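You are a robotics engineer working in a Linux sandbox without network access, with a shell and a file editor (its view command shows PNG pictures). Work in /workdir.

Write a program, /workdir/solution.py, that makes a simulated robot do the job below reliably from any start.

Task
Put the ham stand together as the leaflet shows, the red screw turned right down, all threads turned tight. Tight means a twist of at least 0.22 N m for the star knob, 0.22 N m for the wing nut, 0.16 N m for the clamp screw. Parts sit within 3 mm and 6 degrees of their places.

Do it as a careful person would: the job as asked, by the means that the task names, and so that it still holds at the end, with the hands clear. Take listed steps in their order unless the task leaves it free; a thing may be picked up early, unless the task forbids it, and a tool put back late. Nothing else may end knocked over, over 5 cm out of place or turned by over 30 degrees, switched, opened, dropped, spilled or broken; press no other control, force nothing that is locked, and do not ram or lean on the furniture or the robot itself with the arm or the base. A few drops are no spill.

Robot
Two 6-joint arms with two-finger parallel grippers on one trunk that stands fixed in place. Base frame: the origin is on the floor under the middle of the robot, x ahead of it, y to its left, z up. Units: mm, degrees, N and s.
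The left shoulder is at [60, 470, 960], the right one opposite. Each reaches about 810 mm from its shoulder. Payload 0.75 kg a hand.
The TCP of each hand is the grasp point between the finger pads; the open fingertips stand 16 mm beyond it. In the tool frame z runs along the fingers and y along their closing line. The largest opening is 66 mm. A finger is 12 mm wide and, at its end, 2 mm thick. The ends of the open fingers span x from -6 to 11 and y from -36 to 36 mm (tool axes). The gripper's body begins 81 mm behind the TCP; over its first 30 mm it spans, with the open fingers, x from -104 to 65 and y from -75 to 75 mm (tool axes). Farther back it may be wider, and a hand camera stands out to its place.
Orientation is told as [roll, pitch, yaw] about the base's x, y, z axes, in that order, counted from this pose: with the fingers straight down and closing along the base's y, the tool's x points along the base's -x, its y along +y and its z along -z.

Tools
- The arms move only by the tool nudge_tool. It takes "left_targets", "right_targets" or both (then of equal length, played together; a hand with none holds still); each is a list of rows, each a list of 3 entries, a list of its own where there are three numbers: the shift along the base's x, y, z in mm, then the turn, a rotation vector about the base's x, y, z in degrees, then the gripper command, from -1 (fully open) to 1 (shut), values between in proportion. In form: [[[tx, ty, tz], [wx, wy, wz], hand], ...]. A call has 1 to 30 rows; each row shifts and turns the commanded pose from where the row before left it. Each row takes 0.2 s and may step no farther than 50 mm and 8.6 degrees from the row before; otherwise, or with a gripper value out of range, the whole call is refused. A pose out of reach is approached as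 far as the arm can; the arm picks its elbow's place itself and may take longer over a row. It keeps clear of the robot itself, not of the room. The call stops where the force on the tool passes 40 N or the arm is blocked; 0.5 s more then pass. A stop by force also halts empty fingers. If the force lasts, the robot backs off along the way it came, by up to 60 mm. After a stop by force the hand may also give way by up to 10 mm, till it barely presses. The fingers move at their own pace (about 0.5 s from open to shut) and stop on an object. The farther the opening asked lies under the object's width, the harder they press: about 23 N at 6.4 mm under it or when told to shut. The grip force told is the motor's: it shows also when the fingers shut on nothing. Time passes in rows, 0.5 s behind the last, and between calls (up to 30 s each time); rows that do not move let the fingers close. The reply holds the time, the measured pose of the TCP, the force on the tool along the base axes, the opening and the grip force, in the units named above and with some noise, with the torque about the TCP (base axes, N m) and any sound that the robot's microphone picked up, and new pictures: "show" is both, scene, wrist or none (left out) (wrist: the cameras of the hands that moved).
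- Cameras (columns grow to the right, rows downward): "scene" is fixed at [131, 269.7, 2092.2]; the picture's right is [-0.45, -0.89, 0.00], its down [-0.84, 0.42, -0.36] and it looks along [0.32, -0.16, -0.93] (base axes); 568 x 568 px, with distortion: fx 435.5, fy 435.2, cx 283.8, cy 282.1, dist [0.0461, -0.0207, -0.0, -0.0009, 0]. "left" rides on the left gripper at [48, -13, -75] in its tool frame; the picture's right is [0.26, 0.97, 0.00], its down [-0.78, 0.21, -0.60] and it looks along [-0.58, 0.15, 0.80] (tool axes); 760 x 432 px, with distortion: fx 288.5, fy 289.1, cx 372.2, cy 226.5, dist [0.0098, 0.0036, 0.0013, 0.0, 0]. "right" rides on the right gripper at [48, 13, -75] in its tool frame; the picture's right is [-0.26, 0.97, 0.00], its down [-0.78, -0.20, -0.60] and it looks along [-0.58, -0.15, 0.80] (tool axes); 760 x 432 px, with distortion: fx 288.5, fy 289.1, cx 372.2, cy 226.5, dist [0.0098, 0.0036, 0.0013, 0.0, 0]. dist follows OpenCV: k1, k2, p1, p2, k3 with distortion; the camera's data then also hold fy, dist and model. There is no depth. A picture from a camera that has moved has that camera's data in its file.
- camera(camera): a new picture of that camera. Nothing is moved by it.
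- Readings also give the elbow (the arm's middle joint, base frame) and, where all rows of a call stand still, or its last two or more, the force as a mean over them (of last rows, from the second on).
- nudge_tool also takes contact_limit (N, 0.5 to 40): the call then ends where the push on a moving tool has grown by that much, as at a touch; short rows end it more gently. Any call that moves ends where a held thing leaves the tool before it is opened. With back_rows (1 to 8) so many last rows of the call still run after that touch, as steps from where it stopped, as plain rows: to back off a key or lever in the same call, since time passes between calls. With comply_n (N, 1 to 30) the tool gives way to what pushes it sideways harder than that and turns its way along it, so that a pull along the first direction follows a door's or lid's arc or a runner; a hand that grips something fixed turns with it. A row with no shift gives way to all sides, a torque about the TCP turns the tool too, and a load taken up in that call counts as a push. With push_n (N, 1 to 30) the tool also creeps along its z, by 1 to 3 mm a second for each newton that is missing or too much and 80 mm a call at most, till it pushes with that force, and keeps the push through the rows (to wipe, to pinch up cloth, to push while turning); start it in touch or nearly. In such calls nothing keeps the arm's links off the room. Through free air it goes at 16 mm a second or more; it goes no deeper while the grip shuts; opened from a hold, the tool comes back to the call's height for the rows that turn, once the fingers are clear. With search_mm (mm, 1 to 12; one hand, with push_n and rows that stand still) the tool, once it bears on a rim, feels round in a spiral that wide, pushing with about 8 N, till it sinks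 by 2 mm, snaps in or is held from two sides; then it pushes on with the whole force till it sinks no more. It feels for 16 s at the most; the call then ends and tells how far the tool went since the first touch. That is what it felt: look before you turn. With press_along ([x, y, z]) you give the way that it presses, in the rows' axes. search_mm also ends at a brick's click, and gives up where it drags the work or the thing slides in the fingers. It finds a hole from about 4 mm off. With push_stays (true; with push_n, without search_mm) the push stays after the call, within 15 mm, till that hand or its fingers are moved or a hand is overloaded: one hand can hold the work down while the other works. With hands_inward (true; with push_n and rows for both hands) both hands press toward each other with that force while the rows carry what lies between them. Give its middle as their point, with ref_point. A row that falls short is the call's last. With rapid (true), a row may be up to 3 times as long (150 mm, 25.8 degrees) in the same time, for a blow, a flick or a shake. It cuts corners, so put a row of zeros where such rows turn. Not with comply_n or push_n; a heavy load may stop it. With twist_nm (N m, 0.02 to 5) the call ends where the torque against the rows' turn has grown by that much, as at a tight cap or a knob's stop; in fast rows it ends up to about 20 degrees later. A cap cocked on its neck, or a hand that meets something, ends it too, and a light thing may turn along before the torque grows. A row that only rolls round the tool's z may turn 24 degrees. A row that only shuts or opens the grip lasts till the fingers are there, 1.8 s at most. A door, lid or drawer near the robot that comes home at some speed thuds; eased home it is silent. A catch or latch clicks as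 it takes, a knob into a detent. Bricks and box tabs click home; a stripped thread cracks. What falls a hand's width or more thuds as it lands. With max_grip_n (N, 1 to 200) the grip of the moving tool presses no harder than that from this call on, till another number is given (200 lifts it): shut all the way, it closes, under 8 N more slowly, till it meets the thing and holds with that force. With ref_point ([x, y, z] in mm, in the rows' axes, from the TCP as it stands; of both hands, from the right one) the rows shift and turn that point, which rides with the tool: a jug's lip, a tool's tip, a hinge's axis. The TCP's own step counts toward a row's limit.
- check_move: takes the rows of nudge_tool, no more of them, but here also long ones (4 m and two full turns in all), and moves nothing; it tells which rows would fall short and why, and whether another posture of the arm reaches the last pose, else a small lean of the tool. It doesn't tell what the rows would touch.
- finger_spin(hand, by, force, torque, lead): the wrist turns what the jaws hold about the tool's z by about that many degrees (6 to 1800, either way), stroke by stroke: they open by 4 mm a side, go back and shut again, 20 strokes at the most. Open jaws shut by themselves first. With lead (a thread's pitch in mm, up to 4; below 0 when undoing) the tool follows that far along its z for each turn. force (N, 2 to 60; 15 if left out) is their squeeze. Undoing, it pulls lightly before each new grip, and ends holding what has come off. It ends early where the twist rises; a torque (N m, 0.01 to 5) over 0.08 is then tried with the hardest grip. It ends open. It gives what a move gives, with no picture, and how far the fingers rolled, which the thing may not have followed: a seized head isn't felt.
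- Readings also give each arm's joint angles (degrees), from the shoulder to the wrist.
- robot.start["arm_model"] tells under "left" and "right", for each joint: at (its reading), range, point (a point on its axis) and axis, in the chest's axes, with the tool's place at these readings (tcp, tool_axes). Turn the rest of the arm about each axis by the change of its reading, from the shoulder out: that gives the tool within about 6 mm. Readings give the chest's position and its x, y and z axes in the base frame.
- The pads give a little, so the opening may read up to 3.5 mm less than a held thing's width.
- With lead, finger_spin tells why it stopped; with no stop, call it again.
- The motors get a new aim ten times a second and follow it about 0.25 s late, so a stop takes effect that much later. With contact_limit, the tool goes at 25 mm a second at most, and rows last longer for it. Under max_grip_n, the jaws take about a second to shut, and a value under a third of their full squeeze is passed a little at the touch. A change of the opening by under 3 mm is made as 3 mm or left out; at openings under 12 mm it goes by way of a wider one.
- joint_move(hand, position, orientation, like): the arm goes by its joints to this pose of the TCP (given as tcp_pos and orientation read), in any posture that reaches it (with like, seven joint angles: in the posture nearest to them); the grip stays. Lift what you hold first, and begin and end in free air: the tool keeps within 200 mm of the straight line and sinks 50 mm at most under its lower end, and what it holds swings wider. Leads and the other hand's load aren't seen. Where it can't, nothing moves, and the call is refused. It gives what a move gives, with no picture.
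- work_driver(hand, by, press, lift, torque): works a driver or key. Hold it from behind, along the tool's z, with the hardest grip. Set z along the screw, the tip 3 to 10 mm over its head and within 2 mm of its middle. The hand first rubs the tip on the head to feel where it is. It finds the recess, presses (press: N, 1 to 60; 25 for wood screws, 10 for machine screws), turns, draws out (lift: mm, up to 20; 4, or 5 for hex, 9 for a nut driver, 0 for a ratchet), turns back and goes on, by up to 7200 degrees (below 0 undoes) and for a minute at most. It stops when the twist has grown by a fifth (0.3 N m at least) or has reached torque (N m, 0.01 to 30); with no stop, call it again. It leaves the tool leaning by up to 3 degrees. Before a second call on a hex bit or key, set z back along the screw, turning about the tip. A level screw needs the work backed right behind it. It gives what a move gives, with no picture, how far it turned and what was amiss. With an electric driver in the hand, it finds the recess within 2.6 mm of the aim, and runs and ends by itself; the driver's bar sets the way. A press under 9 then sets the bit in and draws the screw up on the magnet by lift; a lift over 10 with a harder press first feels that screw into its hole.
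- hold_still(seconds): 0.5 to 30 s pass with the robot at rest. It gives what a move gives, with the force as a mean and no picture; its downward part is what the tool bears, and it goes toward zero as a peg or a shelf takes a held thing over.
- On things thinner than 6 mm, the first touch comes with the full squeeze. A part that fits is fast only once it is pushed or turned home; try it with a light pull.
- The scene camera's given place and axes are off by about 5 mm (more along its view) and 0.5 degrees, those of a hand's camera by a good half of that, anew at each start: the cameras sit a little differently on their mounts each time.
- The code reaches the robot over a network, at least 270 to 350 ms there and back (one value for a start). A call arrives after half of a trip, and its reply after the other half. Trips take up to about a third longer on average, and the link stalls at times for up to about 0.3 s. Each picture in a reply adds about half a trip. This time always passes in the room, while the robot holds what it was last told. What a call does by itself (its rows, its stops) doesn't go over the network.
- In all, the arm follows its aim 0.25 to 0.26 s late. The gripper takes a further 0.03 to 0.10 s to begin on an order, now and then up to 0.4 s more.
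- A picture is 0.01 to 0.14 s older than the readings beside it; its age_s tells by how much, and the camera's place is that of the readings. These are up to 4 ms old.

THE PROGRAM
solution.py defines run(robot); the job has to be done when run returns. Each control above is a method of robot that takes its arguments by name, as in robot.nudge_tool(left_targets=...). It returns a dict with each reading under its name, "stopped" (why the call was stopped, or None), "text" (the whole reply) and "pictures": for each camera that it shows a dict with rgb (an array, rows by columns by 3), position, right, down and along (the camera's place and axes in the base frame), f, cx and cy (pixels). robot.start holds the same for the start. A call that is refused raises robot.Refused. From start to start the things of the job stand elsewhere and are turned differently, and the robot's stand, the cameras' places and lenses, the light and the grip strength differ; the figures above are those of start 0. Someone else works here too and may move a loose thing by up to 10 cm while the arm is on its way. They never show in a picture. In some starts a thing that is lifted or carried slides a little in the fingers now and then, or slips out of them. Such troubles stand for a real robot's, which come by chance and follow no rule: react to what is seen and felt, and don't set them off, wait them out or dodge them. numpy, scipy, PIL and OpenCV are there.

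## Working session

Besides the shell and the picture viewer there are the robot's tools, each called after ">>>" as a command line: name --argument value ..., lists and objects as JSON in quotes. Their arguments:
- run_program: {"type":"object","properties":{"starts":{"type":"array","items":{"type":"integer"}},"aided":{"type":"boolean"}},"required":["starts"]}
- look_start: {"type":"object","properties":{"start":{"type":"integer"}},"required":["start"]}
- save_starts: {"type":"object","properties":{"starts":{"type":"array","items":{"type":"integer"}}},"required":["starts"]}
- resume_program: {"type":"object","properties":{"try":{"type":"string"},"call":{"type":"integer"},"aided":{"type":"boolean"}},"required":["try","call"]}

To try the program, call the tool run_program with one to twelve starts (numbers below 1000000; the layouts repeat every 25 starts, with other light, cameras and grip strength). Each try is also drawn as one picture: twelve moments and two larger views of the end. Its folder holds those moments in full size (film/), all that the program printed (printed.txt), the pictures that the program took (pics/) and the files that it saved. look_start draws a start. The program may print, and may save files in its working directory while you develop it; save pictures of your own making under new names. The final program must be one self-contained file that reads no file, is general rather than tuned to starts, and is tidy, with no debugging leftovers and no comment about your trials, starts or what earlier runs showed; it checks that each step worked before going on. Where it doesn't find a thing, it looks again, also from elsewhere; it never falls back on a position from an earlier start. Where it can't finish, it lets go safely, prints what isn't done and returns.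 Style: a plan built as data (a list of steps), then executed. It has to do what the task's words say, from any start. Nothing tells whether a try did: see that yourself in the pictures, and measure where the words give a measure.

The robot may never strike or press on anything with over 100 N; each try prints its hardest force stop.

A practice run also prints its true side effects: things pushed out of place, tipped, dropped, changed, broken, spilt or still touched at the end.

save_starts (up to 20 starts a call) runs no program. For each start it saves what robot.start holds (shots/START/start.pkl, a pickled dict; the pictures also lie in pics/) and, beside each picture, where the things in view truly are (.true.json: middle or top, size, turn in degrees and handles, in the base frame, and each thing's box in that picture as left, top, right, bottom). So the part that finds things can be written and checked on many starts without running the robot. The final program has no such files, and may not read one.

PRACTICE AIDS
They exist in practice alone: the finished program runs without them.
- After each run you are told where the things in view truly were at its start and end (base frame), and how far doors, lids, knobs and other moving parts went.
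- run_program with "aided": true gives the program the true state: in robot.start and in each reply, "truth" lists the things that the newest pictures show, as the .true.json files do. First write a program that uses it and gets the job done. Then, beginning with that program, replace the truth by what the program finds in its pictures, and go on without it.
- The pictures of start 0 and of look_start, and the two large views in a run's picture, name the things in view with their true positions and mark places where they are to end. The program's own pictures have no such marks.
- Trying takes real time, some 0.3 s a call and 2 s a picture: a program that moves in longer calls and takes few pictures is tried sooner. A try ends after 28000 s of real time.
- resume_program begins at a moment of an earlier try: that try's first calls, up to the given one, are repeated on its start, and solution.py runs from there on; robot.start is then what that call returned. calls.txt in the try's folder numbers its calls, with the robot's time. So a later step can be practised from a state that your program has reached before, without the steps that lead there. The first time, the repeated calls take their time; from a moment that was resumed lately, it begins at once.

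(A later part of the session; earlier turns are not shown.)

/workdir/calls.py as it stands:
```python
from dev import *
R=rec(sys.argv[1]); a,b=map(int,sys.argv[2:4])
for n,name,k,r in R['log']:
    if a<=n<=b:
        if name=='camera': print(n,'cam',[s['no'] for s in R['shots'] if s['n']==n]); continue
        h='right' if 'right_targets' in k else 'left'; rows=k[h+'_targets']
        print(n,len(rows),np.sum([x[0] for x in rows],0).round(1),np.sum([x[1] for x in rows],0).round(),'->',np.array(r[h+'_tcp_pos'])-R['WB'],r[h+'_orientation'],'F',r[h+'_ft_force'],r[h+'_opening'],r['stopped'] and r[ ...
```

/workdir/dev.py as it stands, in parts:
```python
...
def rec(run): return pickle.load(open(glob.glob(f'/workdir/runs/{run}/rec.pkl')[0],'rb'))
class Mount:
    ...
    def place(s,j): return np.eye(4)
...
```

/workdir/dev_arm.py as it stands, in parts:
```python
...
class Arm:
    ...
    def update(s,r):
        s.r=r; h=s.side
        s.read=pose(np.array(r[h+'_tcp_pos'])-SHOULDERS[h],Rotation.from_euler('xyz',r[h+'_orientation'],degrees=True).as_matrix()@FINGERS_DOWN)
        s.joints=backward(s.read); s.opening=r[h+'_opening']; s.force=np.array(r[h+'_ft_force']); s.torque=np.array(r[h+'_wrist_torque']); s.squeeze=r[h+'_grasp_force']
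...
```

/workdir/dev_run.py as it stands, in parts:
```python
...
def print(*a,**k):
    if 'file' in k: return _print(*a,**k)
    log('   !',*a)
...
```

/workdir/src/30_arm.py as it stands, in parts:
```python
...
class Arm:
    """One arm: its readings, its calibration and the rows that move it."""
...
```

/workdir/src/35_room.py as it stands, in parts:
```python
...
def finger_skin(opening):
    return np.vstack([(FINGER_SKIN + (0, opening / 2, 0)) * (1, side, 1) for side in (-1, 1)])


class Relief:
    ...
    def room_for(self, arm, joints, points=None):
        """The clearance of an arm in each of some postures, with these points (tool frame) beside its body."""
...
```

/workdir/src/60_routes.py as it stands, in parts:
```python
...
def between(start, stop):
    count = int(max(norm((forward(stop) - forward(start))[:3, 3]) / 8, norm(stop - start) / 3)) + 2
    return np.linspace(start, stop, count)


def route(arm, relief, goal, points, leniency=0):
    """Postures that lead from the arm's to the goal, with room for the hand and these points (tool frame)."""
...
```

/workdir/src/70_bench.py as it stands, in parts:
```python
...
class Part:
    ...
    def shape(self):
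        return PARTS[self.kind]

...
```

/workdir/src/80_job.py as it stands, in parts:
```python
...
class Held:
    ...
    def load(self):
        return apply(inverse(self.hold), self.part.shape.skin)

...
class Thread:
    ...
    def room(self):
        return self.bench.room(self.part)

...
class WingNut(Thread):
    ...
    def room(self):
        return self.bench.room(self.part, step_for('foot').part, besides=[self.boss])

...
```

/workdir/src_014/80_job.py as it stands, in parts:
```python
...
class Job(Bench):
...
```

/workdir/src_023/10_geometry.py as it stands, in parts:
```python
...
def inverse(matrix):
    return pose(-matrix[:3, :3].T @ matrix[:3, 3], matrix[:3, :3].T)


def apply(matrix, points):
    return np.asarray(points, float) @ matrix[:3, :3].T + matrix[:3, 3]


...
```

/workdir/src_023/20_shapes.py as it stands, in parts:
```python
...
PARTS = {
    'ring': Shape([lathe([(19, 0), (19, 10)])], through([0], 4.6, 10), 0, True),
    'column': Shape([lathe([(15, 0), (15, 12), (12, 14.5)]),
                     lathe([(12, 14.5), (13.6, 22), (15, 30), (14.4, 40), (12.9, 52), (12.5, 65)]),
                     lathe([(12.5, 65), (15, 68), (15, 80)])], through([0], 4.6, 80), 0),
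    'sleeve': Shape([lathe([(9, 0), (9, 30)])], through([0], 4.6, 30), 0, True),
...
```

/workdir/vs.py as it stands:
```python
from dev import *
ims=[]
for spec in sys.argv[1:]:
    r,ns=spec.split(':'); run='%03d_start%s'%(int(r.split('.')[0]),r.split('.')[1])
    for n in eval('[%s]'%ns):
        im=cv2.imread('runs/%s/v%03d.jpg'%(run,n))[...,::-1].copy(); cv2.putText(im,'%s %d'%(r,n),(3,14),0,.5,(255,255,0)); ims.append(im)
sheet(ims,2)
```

```bash
cd /workdir && export OPENBLAS_NUM_THREADS=1 && python calls.py 025_start141 582 609 | cut -c1-170; rm -f view/*.png; python vs.py 25.141:117,118,119,120; cat src/30_arm.py
```

```text
582 cam [117]
583 1 [0 0 0] [0 0 0] -> [  14.8 -597.3   56.7] [-3.9, -57.5, -88.0] F [0.3, 0.5, 0.9] 25.0 
584 30 [11.7 10.6 12.6] [39. 91. 95.] -> [  23.5 -586.9   65.8] [-17.5, 22.6, 39.9] F [-5.1, 1.7, -1.3] 25.0 
585 9 [ 7.8  7.3 -9.5] [11. 14. 36.] -> [  30.7 -579.4   56.8] [1.0, 19.8, 82.3] F [-5.1, 1.7, -1.0] 25.0 
586 cam [118]
587 4 [ -3.3  -8.7 -28.3] [1. 1. 0.] -> [  30.1 -588.3   32.6] [1.0, 19.1, 82.5] F [0.6, -0.4, 1.8] 25.0 
588 1 [-1.4 -1.2  0.5] [-0.  0. -1.] -> [  28.8 -588.7   31.5] [1.3, 19.1, 82.4] F [0.4, -0.4, 1.0] 25.0 
589 1 [ 1.5 -0.7  0.2] [-0. -0.  0.] -> [  28.2 -589.1   29.5] [1.7, 19.2, 82.5] F [-5.3, 1.2, -0.3] 25.0 
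590 1 [ 1.2 -0.9  0.3] [-0. -0.  0.] -> [  30.1 -590.1   28.8] [1.3, 19.2, 82.3] F [-2.1, -0.5, 0.1] 25.0 
591 1 [-1.5 -0.1  0.1] [-0.  0. -0.] -> [  28.5 -591.    29.1] [1.6, 19.6, 82.2] F [-1.8, 0.6, -0.6] 25.0 
592 1 [ 1.8  1.4 -0.6] [ 0. -1.  0.] -> [  29.9 -590.2   28.7] [1.3, 19.3, 82.0] F [0.2, 0.1, 0.3] 25.0 
593 3 [-1.1 -3.9 -8.9] [ 0. -0.  0.] -> [  29.6 -592.8   20.9] [0.8, 19.1, 82.2] F [2.3, -0.3, 0.5] 25.0 
594 1 [-1.7 -1.4  0.6] [-0.  0. -0.] -> [  27.7 -595.    19.5] [1.0, 19.2, 82.1] F [3.3, -0.8, 0.5] 25.0 
595 1 [ 1.8  1.3 -0.6] [ 0. -1.  0.] -> [  27.9 -595.3   19.1] [0.9, 19.2, 82.1] F [0.5, -0.1, -0.7] 25.0 
596 1 [ 0.7  0.7 -0.3] [ 0. -0.  0.] -> [  28.  -595.3   19.1] [0.9, 19.2, 82.1] F [-4.3, 0.2, -0.3] 25.0 
597 1 [ 0.6  0.7 -0.3] [ 0. -0.  0.] -> [  29.9 -594.3   18.7] [0.4, 18.8, 82.0] F [0.1, -0.2, 0.2] 25.0 
598 1 [-2.2 -1.   0.4] [-0.  1. -0.] -> [  29.6 -594.4   18.7] [0.5, 18.9, 82.0] F [0.3, 0.0, 0.8] 25.0 
599 1 [-1.  -0.1  0.1] [-0.  0. -0.] -> [  25.9 -594.2   18.6] [1.6, 18.9, 82.3] F [-1.7, 0.6, 0.1] 25.0 
600 1 [ 3.4 -0.6  0. ] [-0. -1.  0.] -> [  29.1 -594.9   18.6] [0.6, 19.1, 82.2] F [0.3, -0.5, 1.1] 25.0 
601 1 [0 0 0] [0 0 0] -> [  30.6 -595.2   18.6] [0.3, 19.1, 82.2] F [1.8, -0.6, 1.7] 11.2 
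602 5 [ 4.  0. 46.] [-0. -2.  1.] -> [  33.2 -595.1   48.4] [0.3, 18.8, 82.5] F [0.7, 0.9, -3.0] 11.1 
603 cam [119]
604 30 [-78.8 274.8  -8.4] [  44.   -2. -136.] -> [ -43.9 -321.3   53.3] [9.9, 14.9, -56.6] F [5.2, 2.2, -0.6] 11.3 
605 7 [-29.1  43.    4.8] [  8.  12. -28.] -> [ -71.3 -281.4   58.9] [0.2, 25.1, -88.6] F [4.2, 0.9, -0.4] 11.3 
606 cam [120]
607 4 [ -0.6  -4.9 -19.7] [-2. -2.  0.] -> [ -71.8 -285.6   42.4] [2.0, 23.6, -88.1] F [3.6, 0.4, -0.6] 11.3 
608 5 [ -0.5   0.8 -17.9] [ 0.  1. -0.] -> [ -71.5 -284.9   36.4] [3.1, 23.8, -87.9] F [-0.1, -1.7, 7.8] 11.2 
609 1 [ 3.5 -1.3 10.9] [ 0. -2. -1.] -> [ -71.4 -284.8   36.2] [3.1, 23.9, -88.0] F [1.1, 0.1, 1.0] 11.2 


# ---------------------------------------------------------------------------------------------
# The arms. Joint angles are degrees, poses here are told from the shoulder.
# ---------------------------------------------------------------------------------------------
ELBOW_OUT, UPPER_ARM, FOREARM, HAND = 60.0, 300.0, 300.0, 199.8
SHOULDERS = {'left': np.array([60.0, 470.0, 960.0]), 'right': np.array([60.0, -470.0, 960.0])}
JOINT_LOW = np.array([-170, -95, 24, -165, 12, -168.0])
JOINT_HIGH = np.array([170, 67, 160, 165, 123, 168.0])
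FINGERS_DOWN = np.diag([-1.0, 1.0, -1.0])
EASY_REACH = 592.0      # from the shoulder to the wrist
WIDEST = 66.0
COUNTER = 900.0
LEVEL = np.diag([1, 1, 0.12])       # weights under which the height hardly counts


class Trouble(Exception):
    """Something did not come out as it should."""


class Stopped(Trouble):
    """The robot ended a move early."""

    @property
    def is_slip(self):
        return 'left the tool' in str(self)

    @property
    def is_twist(self):
        return 'torque grew' in str(self)


class NoWay(Trouble):
    """Something stands between the arm and its goal."""


class Lost(Trouble):
    """A part is not where it was thought to be."""


class GiveUp(Exception):
    """Further tries are of no use."""


def hinge(axis, degrees):
    """Rotation matrices about the base's y (axis 1) or z (axis 2) for an array of angles."""
    c, s = np.cos(np.radians(degrees)), np.sin(np.radians(degrees))
    i, j = (axis + 1) % 3, (axis + 2) % 3
    matrix = np.zeros(np.shape(degrees) + (3, 3))
    matrix[..., axis, axis], matrix[..., i, i], matrix[..., j, j] = 1, c, c
    matrix[..., i, j], matrix[..., j, i] = -s, s
    return matrix


def links(joints):
    """The elbow's and the wrist's place and the tool's rotation."""
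    q = np.moveaxis(np.asarray(joints, float), -1, 0)
    upper = hinge(2, q[0]) @ hinge(1, q[1])
    fore = upper @ hinge(1, q[2])
    elbow = upper @ np.array([ELBOW_OUT, 0, UPPER_ARM])
    return elbow, elbow + FOREARM * fore[..., 2], fore @ hinge(2, q[3]) @ hinge(1, q[4]) @ hinge(2, q[5])


def forward(joints):
    _, wrist, rotation = links(joints)
    tool = np.zeros(wrist.shape[:-1] + (4, 4))
    tool[..., :3, :3], tool[..., :3, 3], tool[..., 3, 3] = rotation, wrist + HAND * rotation[..., 2], 1
    return tool


def backward(tool):
    """The joint angles for tool poses, elbow up; out of reach, the elbow's angle is below its range."""
    wrist = tool[..., :3, 3] - HAND * tool[..., :3, 2]
    upper, lead = np.hypot(ELBOW_OUT, UPPER_ARM), np.arctan2(ELBOW_OUT, UPPER_ARM)
    bend = np.arccos(np.clip((np.sum(wrist ** 2, -1) - upper ** 2 - FOREARM ** 2) / (2 * upper * FOREARM), -1, 1))
    waist = np.degrees(np.arctan2(wrist[..., 1], wrist[..., 0]))
    shoulder = np.degrees(np.arctan2(np.hypot(wrist[..., 0], wrist[..., 1]), wrist[..., 2]) - lead
                          - np.arctan2(FOREARM * np.sin(bend), upper + FOREARM * np.cos(bend)))
    elbow = np.degrees(bend + lead)
    w = np.swapaxes(hinge(2, waist) @ hinge(1, shoulder + elbow), -1, -2) @ tool[..., :3, :3]
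    hand = np.degrees([np.arctan2(w[..., 1, 2], w[..., 0, 2]), np.arccos(np.clip(w[..., 2, 2], -1, 1)),
                       np.arctan2(w[..., 2, 1], -w[..., 2, 0])])
    return np.stack([waist, shoulder, elbow, *hand], -1)


def leeway(joints):
    """How many degrees the joint that is nearest to the end of its working range has left."""
    return np.minimum(joints - JOINT_LOW, JOINT_HIGH - joints).min(-1)


def strain(joints):
    """How bad postures are: near the end of a joint's range, and stretched out, where the arm is least steady."""
    spare = np.stack([leeway(joints) / 4, (joints[..., 2] - JOINT_LOW[2]) / 12])
    return np.where(spare[0] > 0, 2.5 * np.exp(-abs(spare)).sum(0), np.inf)


def aim(bearing, tilt, roll=0.0):
    """The tool's rotation with the fingers leaning out of the vertical toward a bearing."""
    return hinge(2, bearing) @ hinge(1, -np.asarray(tilt)) @ FINGERS_DOWN @ hinge(2, -np.asarray(roll))


def droop(joints):
    """How far the soft joints give way to the arm's weight, and the friction that holds each back."""
    elbow, wrist, rotation = links(joints)
    q = np.moveaxis(np.asarray(joints, float), -1, 0)
    hand, fore = wrist + HAND / 2 * rotation[..., 2], (elbow + wrist) / 2
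    upper = 0.4 * elbow + 0.7 * fore + 0.9 * hand
    lower = 0.7 * fore + 0.9 * hand - 1.6 * elbow
    outward = hinge(2, q[0])[..., 0]
    shoulder, bend, none = np.sum(upper * outward, -1) / 102, np.sum(lower * outward, -1) / 102, 0 * q[0]
    pitch_axis = (hinge(2, q[0]) @ hinge(1, q[1] + q[2]) @ hinge(2, q[3]))[..., 1]
    load = np.cross(hand - wrist, -EZ) * 0.9 / 102
    sag = [none, 0.16 * shoulder, 0.17 * bend, 0.8 * np.sum(load * unit(wrist - elbow), -1),
           0.3 * np.sum(load * pitch_axis, -1), none]
    friction = [none + 0.28, 0.15 + 0.06 * abs(shoulder), none + 0.45, none + 0.13, none + 0.11, none + 0.22]
    return np.stack(sag, -1), np.stack(friction, -1)


class Arm:
    """One arm: its readings, its calibration and the rows that move it."""

    def __init__(self, robot, side):
        self.robot, self.side = robot, side
        self.read(robot.start)
        self.base = pose(SHOULDERS[side])       # the shoulder in the world
        self.offsets = np.zeros(6)              # true joint angles less their readings
        self.given_mount = inverse(forward(self.joints)) @ self.camera_pose(robot.start['pictures'][side])
        self.mount = self.given_mount           # the camera in the tool's frame
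        self.way = np.zeros(6)                  # the way that each joint has last moved
        self.aimed = self.joints - 0.75 * droop(self.joints)[0]
        self.width = self.opening
        self.hand = 1 if side == 'left' else -1
        self.parked = backward(pose([190, 0, 200], aim(0, 0))) + 60 * self.hand * np.eye(6)[0]

    def read(self, reply):
        side = self.side
        rotation = Rotation.from_euler('xyz', reply[side + '_orientation'], degrees=True).as_matrix()
        self.joints = backward(pose(reply[side + '_tcp_pos'] - SHOULDERS[side], rotation @ FINGERS_DOWN))
        self.opening = reply[side + '_opening']
        self.force, self.torque = np.array(reply[side + '_ft_force']), np.array(reply[side + '_wrist_torque'])

    def camera_pose(self, picture):
        return shifted(picture_pose(picture), -SHOULDERS[self.side])

    def place(self, joints):
        """Where the tool truly is at these readings."""
        return self.base @ forward(joints + self.offsets)

    def solve(self, tool):
        return backward(inverse(self.base) @ tool) - self.offsets

    @property
    def tool(self):
        return self.place(self.joints)

    def send(self, aims, wait=False, **options):
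        """Commands joint angles as rows, after waiting for the fingers if told so."""
        last, grip = forward(self.aimed), float(np.clip(1 - 2 * self.width / WIDEST, -1, 1))
        rows = [[[0, 0, 0], [0, 0, 0], grip]] * wait
        for joints in aims:
            goal = forward(joints)
            shift, spin = goal[:3, 3] - last[:3, 3], turn_vector(goal[:3, :3] @ last[:3, :3].T)
            count = int(max(norm(shift) / 49, norm(spin) / 8.5)) + 1
            rows += [[(shift / count).tolist(), (spin / count).tolist(), grip]] * count
            last, self.aimed = goal, joints
        for first in range(0, len(rows), 30):
            reply = self.robot.nudge_tool(**{self.side + '_targets': rows[first:first + 30]}, **options)
            self.read(reply)
            if reply['stopped']:
                self.way[:] = 0
                self.anchor()
                raise Stopped(reply['stopped'])

    def anchor(self):
        """In free air: takes the readings as the result of what was last commanded."""
        sag, friction = droop(self.joints)
        self.aimed = self.joints - sag + friction * self.way

    def follow(self, path, free=True, **options):
        """Goes along joint angles, leading each joint by its sag and its friction."""
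        path, reached, ways = np.asarray(path), self.joints.copy(), []
        for joints in path:
            moves = abs(joints - reached) > 0.08
            self.way[moves], reached[moves] = np.sign(joints - reached)[moves], joints[moves]
            ways.append(self.way.copy())
        sag, friction = droop(path)
        self.send(path - sag + friction * ways, **options)
        if free:
            self.anchor()

    def travel(self, stops):
        """Goes by the joints through some postures, easing off at the end."""
        path = [self.joints]
        for stop in stops:
            start = path[-1]
            count = int(max(norm((forward(stop) - forward(start))[:3, 3]) / 40, norm(stop - start) / 11)) + 1
            path += [start + (stop - start) * k / count for k in range(1, count + 1)]
        ending = [path[-2] + (path[-1] - path[-2]) * share for share in (0.6, 0.9, 1.0)]
        self.follow(path[1:-1] + ending)

    def slide(self, goal, pace=12.0, **options):
        """Moves the tool straight to a pose, so many mm a row."""
        start = self.tool
        spin = norm(turn_vector(goal[:3, :3] @ start[:3, :3].T))
        count = int(max(norm(goal[:3, 3] - start[:3, 3]) / pace, spin / 6)) + 1
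        shares = np.r_[np.arange(1, count), count - 0.3, count] / count
        self.follow(self.solve(np.array([blend(start, goal, share) for share in shares])), **options)

    def fix(self, joints, points, goals, weights, first=3):
        """Joint angles, changed from the wrist or the elbow on, that bring some points of the tool nearest to their goals."""
        movable = np.eye(6)[first:]
        placed = carry(self.place(joints + np.r_[np.zeros((1, 6)), 0.1 * movable]), points) @ weights
        slope = (placed[1:] - placed[0]).reshape(len(movable), -1) / 0.1
        step = np.linalg.solve(slope @ slope.T + 0.1 * np.eye(len(movable)), slope @ (goals @ weights - placed[0]).ravel())
        return joints + step @ movable

    def nudged(self, joints, points, offset):
        """Joint angles in which the wrist has taken some points of the tool aside."""
        return self.fix(joints, points, apply(self.place(joints), points) + offset, LEVEL)

    def trim(self, goal, points, weights, tolerance):
        """Makes up for what friction has left undone, with the finest joints that can; tells what is left."""
        goals, resisted = apply(goal, points), np.zeros(3)

        def miss(joints):
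            return norm((apply(self.place(joints), points) - goals) @ weights, axis=1).max()

        for coarse in (True, True, True, True, False, False, False):
            wrist, elbow = (self.fix(self.joints, points, goals, weights, first) for first in (3, 2))
            fine = [joints for joints in (wrist, elbow) if miss(joints) < tolerance and abs(joints - self.joints).max() < 3]
            if miss(self.joints) > tolerance and (coarse or miss(self.joints) > miss(wrist) + tolerance / 2):
                self.follow([(*fine, self.solve(goal))[0] if coarse else wrist])
                resisted += np.mean(goals - apply(self.tool, points), axis=0) * (coarse and not fine)
            if norm(resisted) > 13:
                break
        return miss(self.joints)

    def relax(self):
        """Takes the push off what the hand touches."""
        self.way[:] = 0
        self.follow([self.joints], free=False)

    def grip(self, width):
        self.width = width
        self.send([], wait=True)

    def look(self, held_width=0.0):
        """A view from the hand; a held thing spreads the fingers a little more than they read."""
        picture = self.robot.camera(camera=self.side)['pictures'][self.side]
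        joints = backward(self.camera_pose(picture) @ inverse(self.given_mount))
        return View(picture, self, joints, np.clip(held_width - 0.5, self.opening, self.opening + 4))
```

View /workdir/view/a.png

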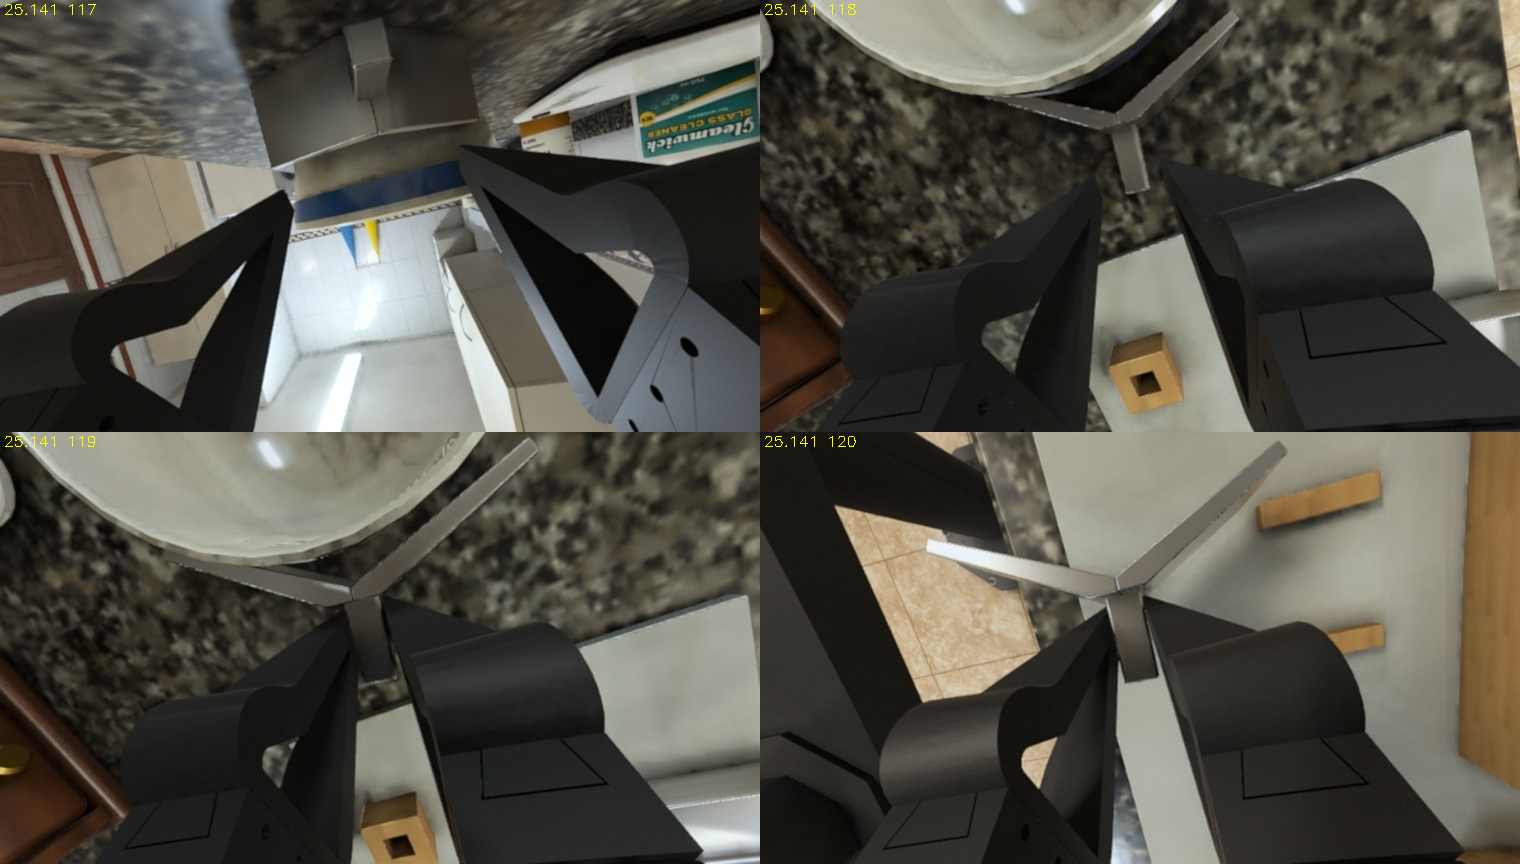

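```bash
cd /workdir && export OPENBLAS_NUM_THREADS=1 && sed -n '/^def rec/,/^def [a-z]*(.*):$/p;/^def shot/,+8p' dev.py | head -30; cat > t.py <<'E'
from lay import *
R=rec('025_start141'); S=R['shots']; s=S[119]
print([(t['name'],(np.array(t['centre'])-R['WB']).round().tolist()) for t in S[118]['truth']])
for k in range(20,123):
    for t in S[k]['truth']:
        if t['name']=='drip dish': last=(k,(np.array(t['centre'])-R['WB']).round().tolist())
    if k in(40,60,90,114,116,117,118,119,120,121,122): print(k,last,[ (t['name'][:6],(np.array(t['centre'])-R['WB']).round().tolist()) for t in S[k]['truth'] if t['name'] in('cradle foot','steady pin')])
print([(k,apply(T,PARTS[k].middle).round().tolist()) for k,T,_,_ in s['parts'] if T[1,3]<0])
import glob
ck=sorted(glob.glob('runs/025_start141/ck_1200*'))[0]
import __main__
st,_,_=pickle.load(open(ck,'rb')); a=Arm.__new__(Arm); a.__dict__.update(st['arms'][1])
b=Job.__new__(Job); b.parts=[Part(k,T,z) for k,T,z,_ in s['parts']]; b.board=s['board']; b.scenery=s['scenery']; b.shunned=[]
part=[p for p in b.parts if p.kind=='cradle'][0]; room=b.room(part); hold=s['held'][1]; load=apply(inverse(hold),part.shape.skin)
j0,j1=S[119]['joints'],S[120]['joints']; print(j0.round(),j1.round()); a.joints=j0
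pts=np.vstack([finger_skin(11),load]); stops=route(a,room.whole,j1,pts); print(np.round(stops))
P=np.vstack([between(x,y) for x,y in zip([j0]+stops,stops)])
for q,r in list(zip(P,room.whole.room_for(a,P,pts)))[::5]: print(a.place(q)[:3,3].round(),round(r,1),apply(a.place(q),load)[:,2].min().round())
E
python t.py
```

```text
def rect(v,o,u,w,W,H,k=4,gain=1.2,grid=10):
    a,b=np.meshgrid((np.arange(int(W*k))+.5)/k-W/2,H/2-(np.arange(int(H*k))+.5)/k)
    uv=v.project(np.array(o)+a[...,None]*np.array(u)+b[...,None]*np.array(w)).astype('f')
    im=cv2.remap(v.rgb,uv[...,0],uv[...,1],cv2.INTER_CUBIC); im=(255*np.clip(im/255*gain,0,1)**.8).astype(np.uint8); ov=im.copy()
    for t in range(-900,901,grid) if grid else []:
        X_=int((t+W/2)*k); Y_=int((H/2-t)*k); col=(255,0,0) if t==0 else (0,255,255)
        cv2.line(ov,(X_,0),(X_,im.shape[0]),col,1); cv2.line(ov,(0,Y_),(im.shape[1],Y_),col,1)
    return cv2.addWeighted(im,.75,ov,.25,0)
def grad_border(view,kind,uv,n,is_rim,rg):
    rg=round(float(np.median(rg))*4)/4
    if not hasattr(view,'soft'): view.soft=cv2.GaussianBlur(np.sqrt(view.rgb.astype('f')/255),(0,0),.7)
    d=np.arange(-rg-1,rg+1.01,.25); Q=uv[:,None]+n[:,None]*d[:,None]; tt=np.c_[-n[:,1],n[:,0]][:,None]
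    prof=np.mean([cv2.remap(view.soft,(Q+tt*k)[...,0].astype('f'),(Q+tt*k)[...,1].astype('f'),cv2.INTER_CUBIC) for k in (-1.5,0,1.5)],0)
    g=np.linalg.norm(prof[:,4:]-prof[:,:-4],axis=2); d=d[2:-2]; j=(g*np.exp(-.5*(d/rg)**2)).argmax(1); r=np.arange(len(j))
    for _ in range(4): j=np.clip(j,1,len(d)-2); j=j+np.stack([g[r,j-1],g[r,j],g[r,j+1]]).argmax(0)-1
    return d[j],np.minimum(g[r,j]/.05,1)*(j>0)*(j<len(d)-1)
def draw(v,items,centre=None,sz=(100,100),k=3,gain=1.3):
def rec(run): return pickle.load(open(glob.glob(f'/workdir/runs/{run}/rec.pkl')[0],'rb'))
class Mount:
    def __init__(s,d): s.mount=d['mount']; s.side=d['side']; s.opening=d['opening']
    def place(s,j): return np.eye(4)
def shot(run,R,n):
def shot(run,R,n):
    d=R['shots'][n]; v=View(dict(d['pic'],rgb=cv2.imread(f'/workdir/runs/{run}/v%03d.jpg'%n)[...,::-1].copy()),Mount(d),d['joints'],d['opening']); v.pose=d['pose']; v.shot=d; v.tool=v.pose@inverse(d['mount']); return v
[('column foot ring', [-106.0, 269.0, 13.0]), ('turned column', [168.0, 484.0, 25.0]), ('spacer sleeve', [-105.0, 393.0, 23.0]), ('steady pin', [71.0, -269.0, 46.0]), ('column foot ring', [-106.0, 565.0, 9.0]), ('turned column', [60.0, 370.0, 48.0]), ('spacer sleeve', [-61.0, 378.0, 23.0]), ('steady pin', [71.0, -324.0, 46.0]), ('notched yoke', [4.0, 306.0, 22.0]), ('clamp bar', [-24.0, 477.0, 20.0]), ('cradle foot', [0.0, -143.0, 47.0]), ('ham cradle', [29.0, -608.0, 19.0]), ('drip dish', [-62.0, -445.0, 17.0]), ('star knob', [57.0, 266.0, 21.0]), ('wing nut', [-44.0, -144.0, 51.0]), ('star knob', [58.0, 564.0, 13.0])]
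40 (40, [-63.0, -446.0, 17.0]) [('steady', [70.0, -270.0, 46.0]), ('steady', [70.0, -325.0, 46.0]), ('cradle', [-75.0, -248.0, 48.0])]
60 (60, [-63.0, -446.0, 17.0]) [('steady', [70.0, -270.0, 46.0]), ('steady', [70.0, -325.0, 46.0]), ('cradle', [1.0, -144.0, 47.0])]
90 (90, [-63.0, -446.0, 17.0]) [('steady', [70.0, -270.0, 46.0]), ('steady', [70.0, -325.0, 46.0]), ('cradle', [0.0, -144.0, 47.0])]
114 (114, [-62.0, -445.0, 17.0]) [('steady', [71.0, -269.0, 46.0]), ('steady', [71.0, -324.0, 46.0]), ('cradle', [0.0, -143.0, 47.0])]
116 (116, [-62.0, -445.0, 17.0]) [('steady', [71.0, -269.0, 46.0]), ('steady', [71.0, -324.0, 46.0]), ('cradle', [0.0, -143.0, 47.0])]
117 (117, [-62.0, -445.0, 17.0]) [('steady', [71.0, -269.0, 46.0]), ('steady', [71.0, -324.0, 46.0]), ('cradle', [0.0, -143.0, 47.0])]
118 (118, [-62.0, -445.0, 17.0]) [('steady', [71.0, -269.0, 46.0]), ('steady', [71.0, -324.0, 46.0]), ('cradle', [0.0, -143.0, 47.0])]
119 (119, [-62.0, -445.0, 17.0]) [('steady', [71.0, -269.0, 46.0]), ('steady', [71.0, -324.0, 46.0]), ('cradle', [0.0, -143.0, 47.0])]
120 (120, [-429.0, -148.0, -845.0]) [('steady', [79.0, -238.0, 46.0]), ('steady', [79.0, -293.0, 46.0]), ('cradle', [7.0, -111.0, 47.0])]
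121 (121, [-429.0, -148.0, -845.0]) [('steady', [79.0, -238.0, 46.0]), ('steady', [79.0, -293.0, 46.0]), ('cradle', [7.0, -111.0, 47.0])]
122 (122, [-429.0, -148.0, -845.0]) [('steady', [79.0, -238.0, 46.0]), ('steady', [79.0, -293.0, 46.0]), ('cradle', [7.0, -111.0, 47.0])]
[('dish', [-63.0, -444.0, 18.0]), ('pin', [70.0, -326.0, 45.0]), ('pin', [70.0, -270.0, 45.0]), ('screw', [147.0, -481.0, 16.0]), ('nut', [-44.0, -144.0, 51.0]), ('cradle', [28.0, -608.0, 20.0]), ('nut', [44.0, -144.0, 50.0]), ('foot', [-1.0, -143.0, 46.0])]Traceback (most recent call last):
  File "/workdir/t.py", line 10, in <module>
    ck=sorted(glob.glob('runs/025_start141/ck_1200*'))[0]
       ~~~~~~~~~~~~~~~~~~~~~~~~~~~~~~~~~~~~~~~~~~~~~~~^^^
IndexError: list index out of range
```

```bash
cd /workdir && export OPENBLAS_NUM_THREADS=1 && sed -i "s/ck_1200\*/ck_1[12]??.*/; /^print(\[(t\[/d; /^for k in range(20/,/if k in(40/d" t.py && python t.py
```

```text
[('dish', [-63.0, -444.0, 18.0]), ('pin', [70.0, -326.0, 45.0]), ('pin', [70.0, -270.0, 45.0]), ('screw', [147.0, -481.0, 16.0]), ('nut', [-44.0, -144.0, 51.0]), ('cradle', [28.0, -608.0, 20.0]), ('nut', [44.0, -144.0, 50.0]), ('foot', [-1.0, -143.0, 46.0])]
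[-12.  34.  62. -19.  82. -92.] [ 8. 11. 99. 27. 69. 87.]
[[ 8.  9. 96. 26. 74. 89.]
 [ 8. 11. 99. 27. 69. 87.]]
[  34. -594.   53.] -42.1 30.0
[  33. -568.   52.] 1.0 23.0
[  30. -541.   53.] 9.9 18.0
[  26. -515.   54.] 7.0 15.0
[  21. -490.   55.] -12.2 14.0
[  15. -464.   56.] -8.4 16.0
[   7. -439.   59.] 0.7 20.0
[  -2. -414.   61.] -4.1 22.0
[ -11. -390.   64.] -1.9 24.0
[ -22. -367.   67.] 15.0 27.0
[ -34. -344.   71.] 15.0 33.0
[ -46. -323.   75.] 15.0 41.0
[ -60. -302.   79.] 15.0 51.0
[ -74. -282.   84.] 15.0 62.0
[ -74. -282.   54.] 15.0 32.0
```

```bash
cd /workdir && grep -v "board \[" runs/025_start132/log.txt | grep -v -E "rush|thread v|CHECKP" | cut -c1-170 | sed -n '/STEP 2/,$p' | awk '!/no way to take/' | awk 'NR<6 || NR>42' | head -75; echo ==138; grep -v "board \[" runs/025_start138/log.txt | grep -v -E "rush|thread v|CHECKP" | cut -c1-170 | sed -n '/STEP 2/,/STEP 3/p' | head -32
```

```text
[528 1152] STEP 2 near wing nut
[539 1179]   locate v165 True moved 28.8 0.49/0.63 truth-57.7+300.6+44.5 tilt 0/86
[545 1192]   locate v168 True moved 1.9 0.51/0.65 truth-58.1+301.1+43.9 tilt 0/87
[551 1207]   locate v171 True moved 1.2 0.41/0.69 truth-57.9+300.8+43.8 tilt 0/85
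[557 1220]   locate v174 True moved 2.3 0.53/0.60 truth-58.5+300.9+44.2 tilt 0/86
[936 2078]   pick right at [  65. -485.   36.] cost 10.9 pinch 3 tilt 67 hold (41.8 11.8 49.9|-78 -108 82)
[951 2097]   hold v356 open 4.6/5.0 shift(tool) [-0.7  0.2 -0.1] [-1. -1.  0.] 0.53/0.82 truth+26.4+7.1+0.1 tilt 1/1
[953 2101]   hold v357 open 4.6/5.0 shift(tool) [ 0.9 -0.   0.4] [ 0.  1. -0.] 0.63/0.68 truth+23.1+3.6+0.1 tilt 0/0
[953 2101]   put down (-75.0 -270.0 8.0|0 0 140) fall 0.00 cost 7.3
[955 2105]   let go at (-74.7 -269.7 7.4|-1 -0 140) F [-1.3  0.3  4.7]
[961 2116]   locate v358 True moved 2.3 0.79/0.90 truth+22.1+4.0+0.3 tilt 0/1
[964 2121]   locate v359 True moved 3.3 0.67/0.85 truth+21.3+4.4+0.2 tilt 0/2
[964 2121]   pick right at [ -73. -270.   36.] cost 0.3 pinch 0 tilt 62 hold (-3.9 0.0 36.2|0 120 0)
[972 2133]   hold v360 open 37.2/38.0 shift(tool) [0.6 0.5 0.3] [-0.  2.  0.] 0.82/0.13 truth+21.3+4.7+0.9 tilt 1/0
[974 2137]   hold v361 open 37.2/38.0 shift(tool) [ 0.1 -0.3 -0.1] [ 0. -1. -0.] 0.46/0.64 truth+18.9+5.9+0.1 tilt 1/1
[983 2150]   enter True calls 9 tilt 62 off (0.0 -1.1 -5.8|1 1 -1) F [0.6 1.  1.6]
[987 2156]   hold v362 open 37.2/38.0 shift(tool) [-0.  -0.3 -0.1] [-0.  0. -0.] 0.54/0.62 truth+18.8+5.5+0.4 tilt 1/1
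[987 2156]   lower True fall 0.00 z 83 80 80
[987 2156]   let go at (-1.0 -146.2 40.9|1 0 -2) F [-3.8 -2.6  1.3]
[995 2171]   confirm v364 True 0.63/0.81 (-0.3 0.1 0.3|0 0 -1) truth+19.1+6.1+0.8 tilt 0/0
[996 2173] STEP 4 drip dish in the recess
[1005 2207]   locate v367 True moved 8.1 0.87/0.94 truth+27.4+5.6+2.2 tilt 0/2
[1007 2212]   locate v368 True moved 1.3 0.72/0.88 truth+27.5+5.4+1.9 tilt 0/2
[1007 2212]   pick right at [ -68. -504.   15.] cost 17.2 pinch 1 tilt 54 hold (30.4 0.0 22.6|161 0 -80)
[1021 2230]   hold v369 open 55.4/56.0 shift(tool) [-3.7  0.  -1.4] [1. 1. 0.] 0.69/0.60 truth+27.2+5.3+0.5 tilt 1/0
[1023 2237]   hold v370 open 55.4/56.0 shift(tool) [ 0.5 -0.   0.3] [-1.  0.  1.] 0.58/0.64 truth+16.2+5.6-0.0 tilt 0/1
[1023 2237]   put down (-15.0 19.8 33.0|-0 -0 -140) fall 6.00 cost 15.9
[1025 2241]   let go at (-15.4 19.1 38.7|0 -0 -140) F [0.9 0.1 1.2]
[1033 2262]   locate v371 True moved 3.0 0.74/0.93 truth+14.0+5.5+0.7 tilt 0/1
[1036 2268]   locate v372 True moved 1.9 0.78/0.92 truth+15.1+6.5+0.4 tilt 0/0
[1036 2268]   pick left at [-15.  17.  42.] cost 6.6 pinch 2 tilt 52 hold (54.0 -8.4 22.6|-96 96 47)
[1053 2289]   hold v373 open 2.2/2.0 shift(tool) [-0.1 -0.   0.1] [ 0.  1. -0.] 0.68/0.81 truth+14.5+6.1+0.5 tilt 1/2
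[1055 2294]   hold v374 open 2.2/2.0 shift(tool) [0.2 0.  0. ] [-1. -0. -0.] 0.77/0.63 truth+15.9+6.7-0.7 tilt 1/1
[1067 2314]   enter True calls 12 tilt 55 off (1.7 0.1 -4.2|1 0 0) F [-6.8  4.8  3.9]
[1069 2315]   hold v375 open 2.2/2.0 shift(tool) [0.4 0.  0.2] [ 0.  0. -0.] 0.61/0.74 truth+15.7+6.6-0.6 tilt 1/1
[1069 2315]   lower True fall 0.00 z 49
[1069 2315]   let go at (-0.5 33.3 28.6|1 -1 -90) F [-2.7 -0.6  6. ]
[1077 2328]   confirm v377 True 0.93/0.94 (-0.1 -1.6 -1.1|-0 0 0) truth+15.3+5.7-0.1 tilt 0/0
[1078 2330] STEP 5 far steady pin
[1085 2351]   locate v380 True moved 5.6 0.84/0.78 truth+26.4+5.2-1.4 tilt 0/0
[1088 2358]   locate v381 True moved 4.4 0.79/0.79 truth+23.0+7.4+0.2 tilt 0/0
[1088 2358]   pick right at [  68. -326.   46.] cost 9.1 pinch 0 tilt 60 hold (-9.6 0.0 54.4|0 120 0)
[1098 2371]   hold v382 open 10.6/12.0 shift(tool) [-0.5  0.1 -0.2] [ 0. -0. -0.] 0.58/0.57 truth+23.2+7.9+1.0 tilt 0/0
[1100 2378]   hold v383 open 10.6/12.0 shift(tool) [0.6 0.2 0.3] [-0.  0.  0.] 0.69/0.76 truth+15.9+7.7-0.4 tilt 0/0
[1104 2385]   enter True calls 4 tilt 59 off (-0.1 -0.2 -10.5|2 0 -0) F [ 2.4  3.6 -0.9]
[1107 2389]   hold v384 open 10.8/12.0 shift(tool) [-12.7   0.   -7.5] [-0.  2.  0.] 0.59/0.72 truth+16.0+7.9-14.6 tilt 1/3
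[1107 2389]   lower False fall 0.00 z 79 78
[1110 2393]   hold v385 open 10.8/12.0 shift(tool) [13.2 -0.4  7.6] [ 0. -2. -0.] 0.68/0.77 truth+16.3+8.0+0.3 tilt 1/1
[1112 2396]   hold v386 open 10.8/12.0 shift(tool) [-0.1  0.2 -0. ] [-0. -0.  0.] 0.70/0.77 truth+16.5+7.9+0.2 tilt 1/0
[1120 2407]   enter True calls 8 tilt 60 off (0.2 -0.2 -9.4|-1 0 0) F [4.9 4.6 0.4]
[1123 2411]   hold v387 open 10.8/12.0 shift(tool) [-12.9   0.1  -7.5] [-0.  2.  0.] 0.51/0.74 truth+16.9+6.7-14.5 tilt 1/2
[1123 2411]   lower False fall 0.00 z 80 79
[1126 2416]   hold v388 open 10.8/12.0 shift(tool) [12.5  0.   7.4] [ 0. -2. -0.] 0.71/0.79 truth+16.2+7.1-0.1 tilt 1/1
[1128 2418]   hold v389 open 10.8/12.0 shift(tool) [-0.2 -0.1 -0.1] [ 0. -0. -0.] 0.69/0.80 truth+16.7+7.8-0.7 tilt 0/1
[1138 2434]   enter True calls 10 tilt 60 off (-0.1 -0.5 -6.5|1 -0 -0) F [1.9 0.1 0.9]
[1141 2437]   hold v390 open 10.8/12.0 shift(tool) [-11.6  -0.1  -7.1] [ 0. -2. -0.] 0.55/0.75 truth+16.5+7.6-13.9 tilt 0/4
[1141 2437]   lower False fall 0.00 z 78 78
[1144 2442]   hold v391 open 10.8/12.0 shift(tool) [12.2 -0.   7.2] [ 0.  3. -0.] 0.69/0.81 truth+15.7+7.5-0.2 tilt 1/2
[1147 2453]   hold v392 open 10.8/12.0 shift(tool) [-0.4 -0.  -0.2] [ 0. -0.  0.] 0.74/0.46 truth+22.0+4.9+1.4 tilt 92/91
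[1147 2453]   put down (-60.1 -244.0 14.4|91 53 -90) fall 3.00 cost 64.7
[1149 2457]   let go at (-61.8 -243.5 17.4|91 53 -90) F [0.4 0.7 0.6]
[1155 2468]   locate v393 False moved 0.0 0.54/0.44 truth+21.0+5.0-0.2 tilt 90/90
[1155 2468]    ! far steady pin: the part is not where it was
[1167 2493] spot 4 views; odd [('pin', array([  57., -269.,   62.]), 'truth+32.9+6.2-16.3 tilt 0/21')] missing ['nut']
[1169 2498]   locate v400 True moved 51.8 0.89/0.73 truth+12.2+0.9-4.0 tilt 0/101
[1173 2509]   locate v401 True moved 42.8 0.82/0.82 truth+21.6+7.8+5.9 tilt 0/173
[1176 2521]   locate v402 True moved 1.3 0.81/0.82 truth+22.0+8.2+5.3 tilt 0/172
[1176 2521]   pick right at [  68. -271.   41.] cost 10.9 pinch 0 tilt 52 hold (-9.6 0.0 54.4|0 120 0)
[1194 2543]   hold v403 open 10.6/12.0 shift(tool) [-1.1  0.1 -0.4] [-0. -1.  0.] 0.62/0.82 truth+21.8+7.9+4.3 tilt 2/8
[1196 2548]   hold v404 open 10.6/12.0 shift(tool) [0.8 0.2 0.4] [-0.  0.  0.] 0.66/0.71 truth+15.9+7.7+5.5 tilt 8/0
[1205 2561]   enter True calls 9 tilt 61 off (2.1 0.1 -5.1|-0 -1 0) F [ 6.9  7.3 -1.1]
[1210 2570]   hold v405 open 10.6/12.0 shift(tool) [-1.  -0.  -0.5] [ 0. -1. -0.] 0.56/0.81 truth+15.8+7.0+4.2 tilt 10/4
[1210 2570]   lower False fall 0.00 z 90 89 90 89
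[1213 2574]   hold v406 open 10.6/12.0 shift(tool) [-3.3 -0.7  0.7] [  0. -10.  -1.] 0.73/0.73 truth+14.1+7.9+1.1 tilt 11/15
[1216 2588]   hold v407 open 10.8/12.0 shift(tool) [ 0.   0.1 -0. ] [ 0.  0. -0.] 0.59/0.50 truth+15.3+5.4+2.0 tilt 100/98
==138
[446 1001] STEP 2 near wing nut
[452 1017]   locate v131 True moved 1.9 0.80/0.78 truth+1.2+1.1+0.7 tilt 80/81
[456 1028]   locate v132 True moved 0.7 0.71/0.80 truth+1.1+1.3+0.5 tilt 80/80
[458 1031]   locate v133 True moved 1.2 0.72/0.82 truth+1.0+1.2+0.1 tilt 80/77
[460 1034]   locate v134 True moved 0.9 0.73/0.82 truth+0.9+0.8+0.5 tilt 80/75
[467 1052]   locate v137 True moved 2.4 0.67/0.82 truth+1.1+0.5-0.0 tilt 80/83
[467 1052]    ! near wing nut: there is no way to take hold of the part
[470 1068]   locate v138 True moved 12.6 0.51/0.76 truth+8.5-3.5-5.7 tilt 80/84
[476 1084]   locate v141 True moved 13.0 0.47/0.73 truth+1.5+0.7+0.9 tilt 80/90
[476 1084]    ! near wing nut: there is no way to take hold of the part
[478 1092]   locate v142 True moved 4.4 0.84/0.84 truth+0.9+1.2-2.2 tilt 80/86
[482 1104]   locate v143 True moved 2.2 0.71/0.83 truth+1.0+0.6-0.8 tilt 80/82
[485 1114]   locate v144 True moved 1.3 0.73/0.83 truth+1.2+0.7-0.6 tilt 80/78
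[487 1118]   locate v145 True moved 0.4 0.71/0.82 truth+1.1+0.8-0.4 tilt 80/77
[490 1128]   locate v146 True moved 0.2 0.69/0.82 truth+1.1+0.8-0.4 tilt 80/77
[492 1131]   locate v147 True moved 0.3 0.69/0.82 truth+1.0+0.9-0.4 tilt 80/76
[494 1135]   locate v148 True moved 0.5 0.70/0.82 truth+0.9+0.8-0.2 tilt 80/75
[494 1135]    ! near wing nut: the views of the part do not agree
[501 1152]   locate v151 True moved 1.8 0.67/0.82 truth+1.3+0.6+0.1 tilt 80/83
[501 1152]    ! near wing nut: there is no way to take hold of the part
[504 1168]   locate v152 True moved 7.7 0.74/0.74 truth+4.5-2.9-4.3 tilt 80/83
[508 1179]   locate v153 True moved 8.0 0.71/0.78 truth+1.2+0.1+0.2 tilt 80/79
[510 1182]   locate v154 True moved 0.3 0.72/0.79 truth+1.2+0.1+0.3 tilt 80/79
[510 1182]   pick right at [ 112. -354.   10.] cost 35.9 pinch 1 tilt 15 hold (0.8 17.7 5.0|89 -12 -12)
[529 1204]   hold v155 open 10.5/10.0 shift(tool) [ 1.   1.1 -1.5] [-17.  -0. -10.] 0.65/0.75 truth+0.5-0.6+0.2 tilt 84/79
[531 1212]   hold v156 open 10.5/10.0 shift(tool) [-0.9  0.  -0.4] [ 0.  0. -0.] 0.75/0.81 truth+1.6+0.5-0.9 tilt 31/26
[531 1212]   put down (-74.3 -390.4 12.5|24 14 59) fall 0.00 cost 11.1
[533 1217]   let go at (-73.7 -389.0 12.1|23 13 59) F [-2.1  1.   4.8]
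[539 1230]   locate v157 True moved 1.8 0.28/0.52 truth+1.3+2.0-0.1 tilt 0/0
[542 1235]   locate v158 True moved 2.0 0.57/0.67 truth+0.6+0.2+0.2 tilt 0/0
[542 1235]   pick right at [ -75. -387.   18.] cost 2.5 pinch 0 tilt 0 hold (2.5 0.0 19.0|0 180 0)
[557 1254]   hold v159 open 14.9/16.0 shift(tool) [-0.8 -0.2 -0.5] [-0. -1.  0.] 0.80/0.78 truth+0.0+0.7-0.3 tilt 1/1
```

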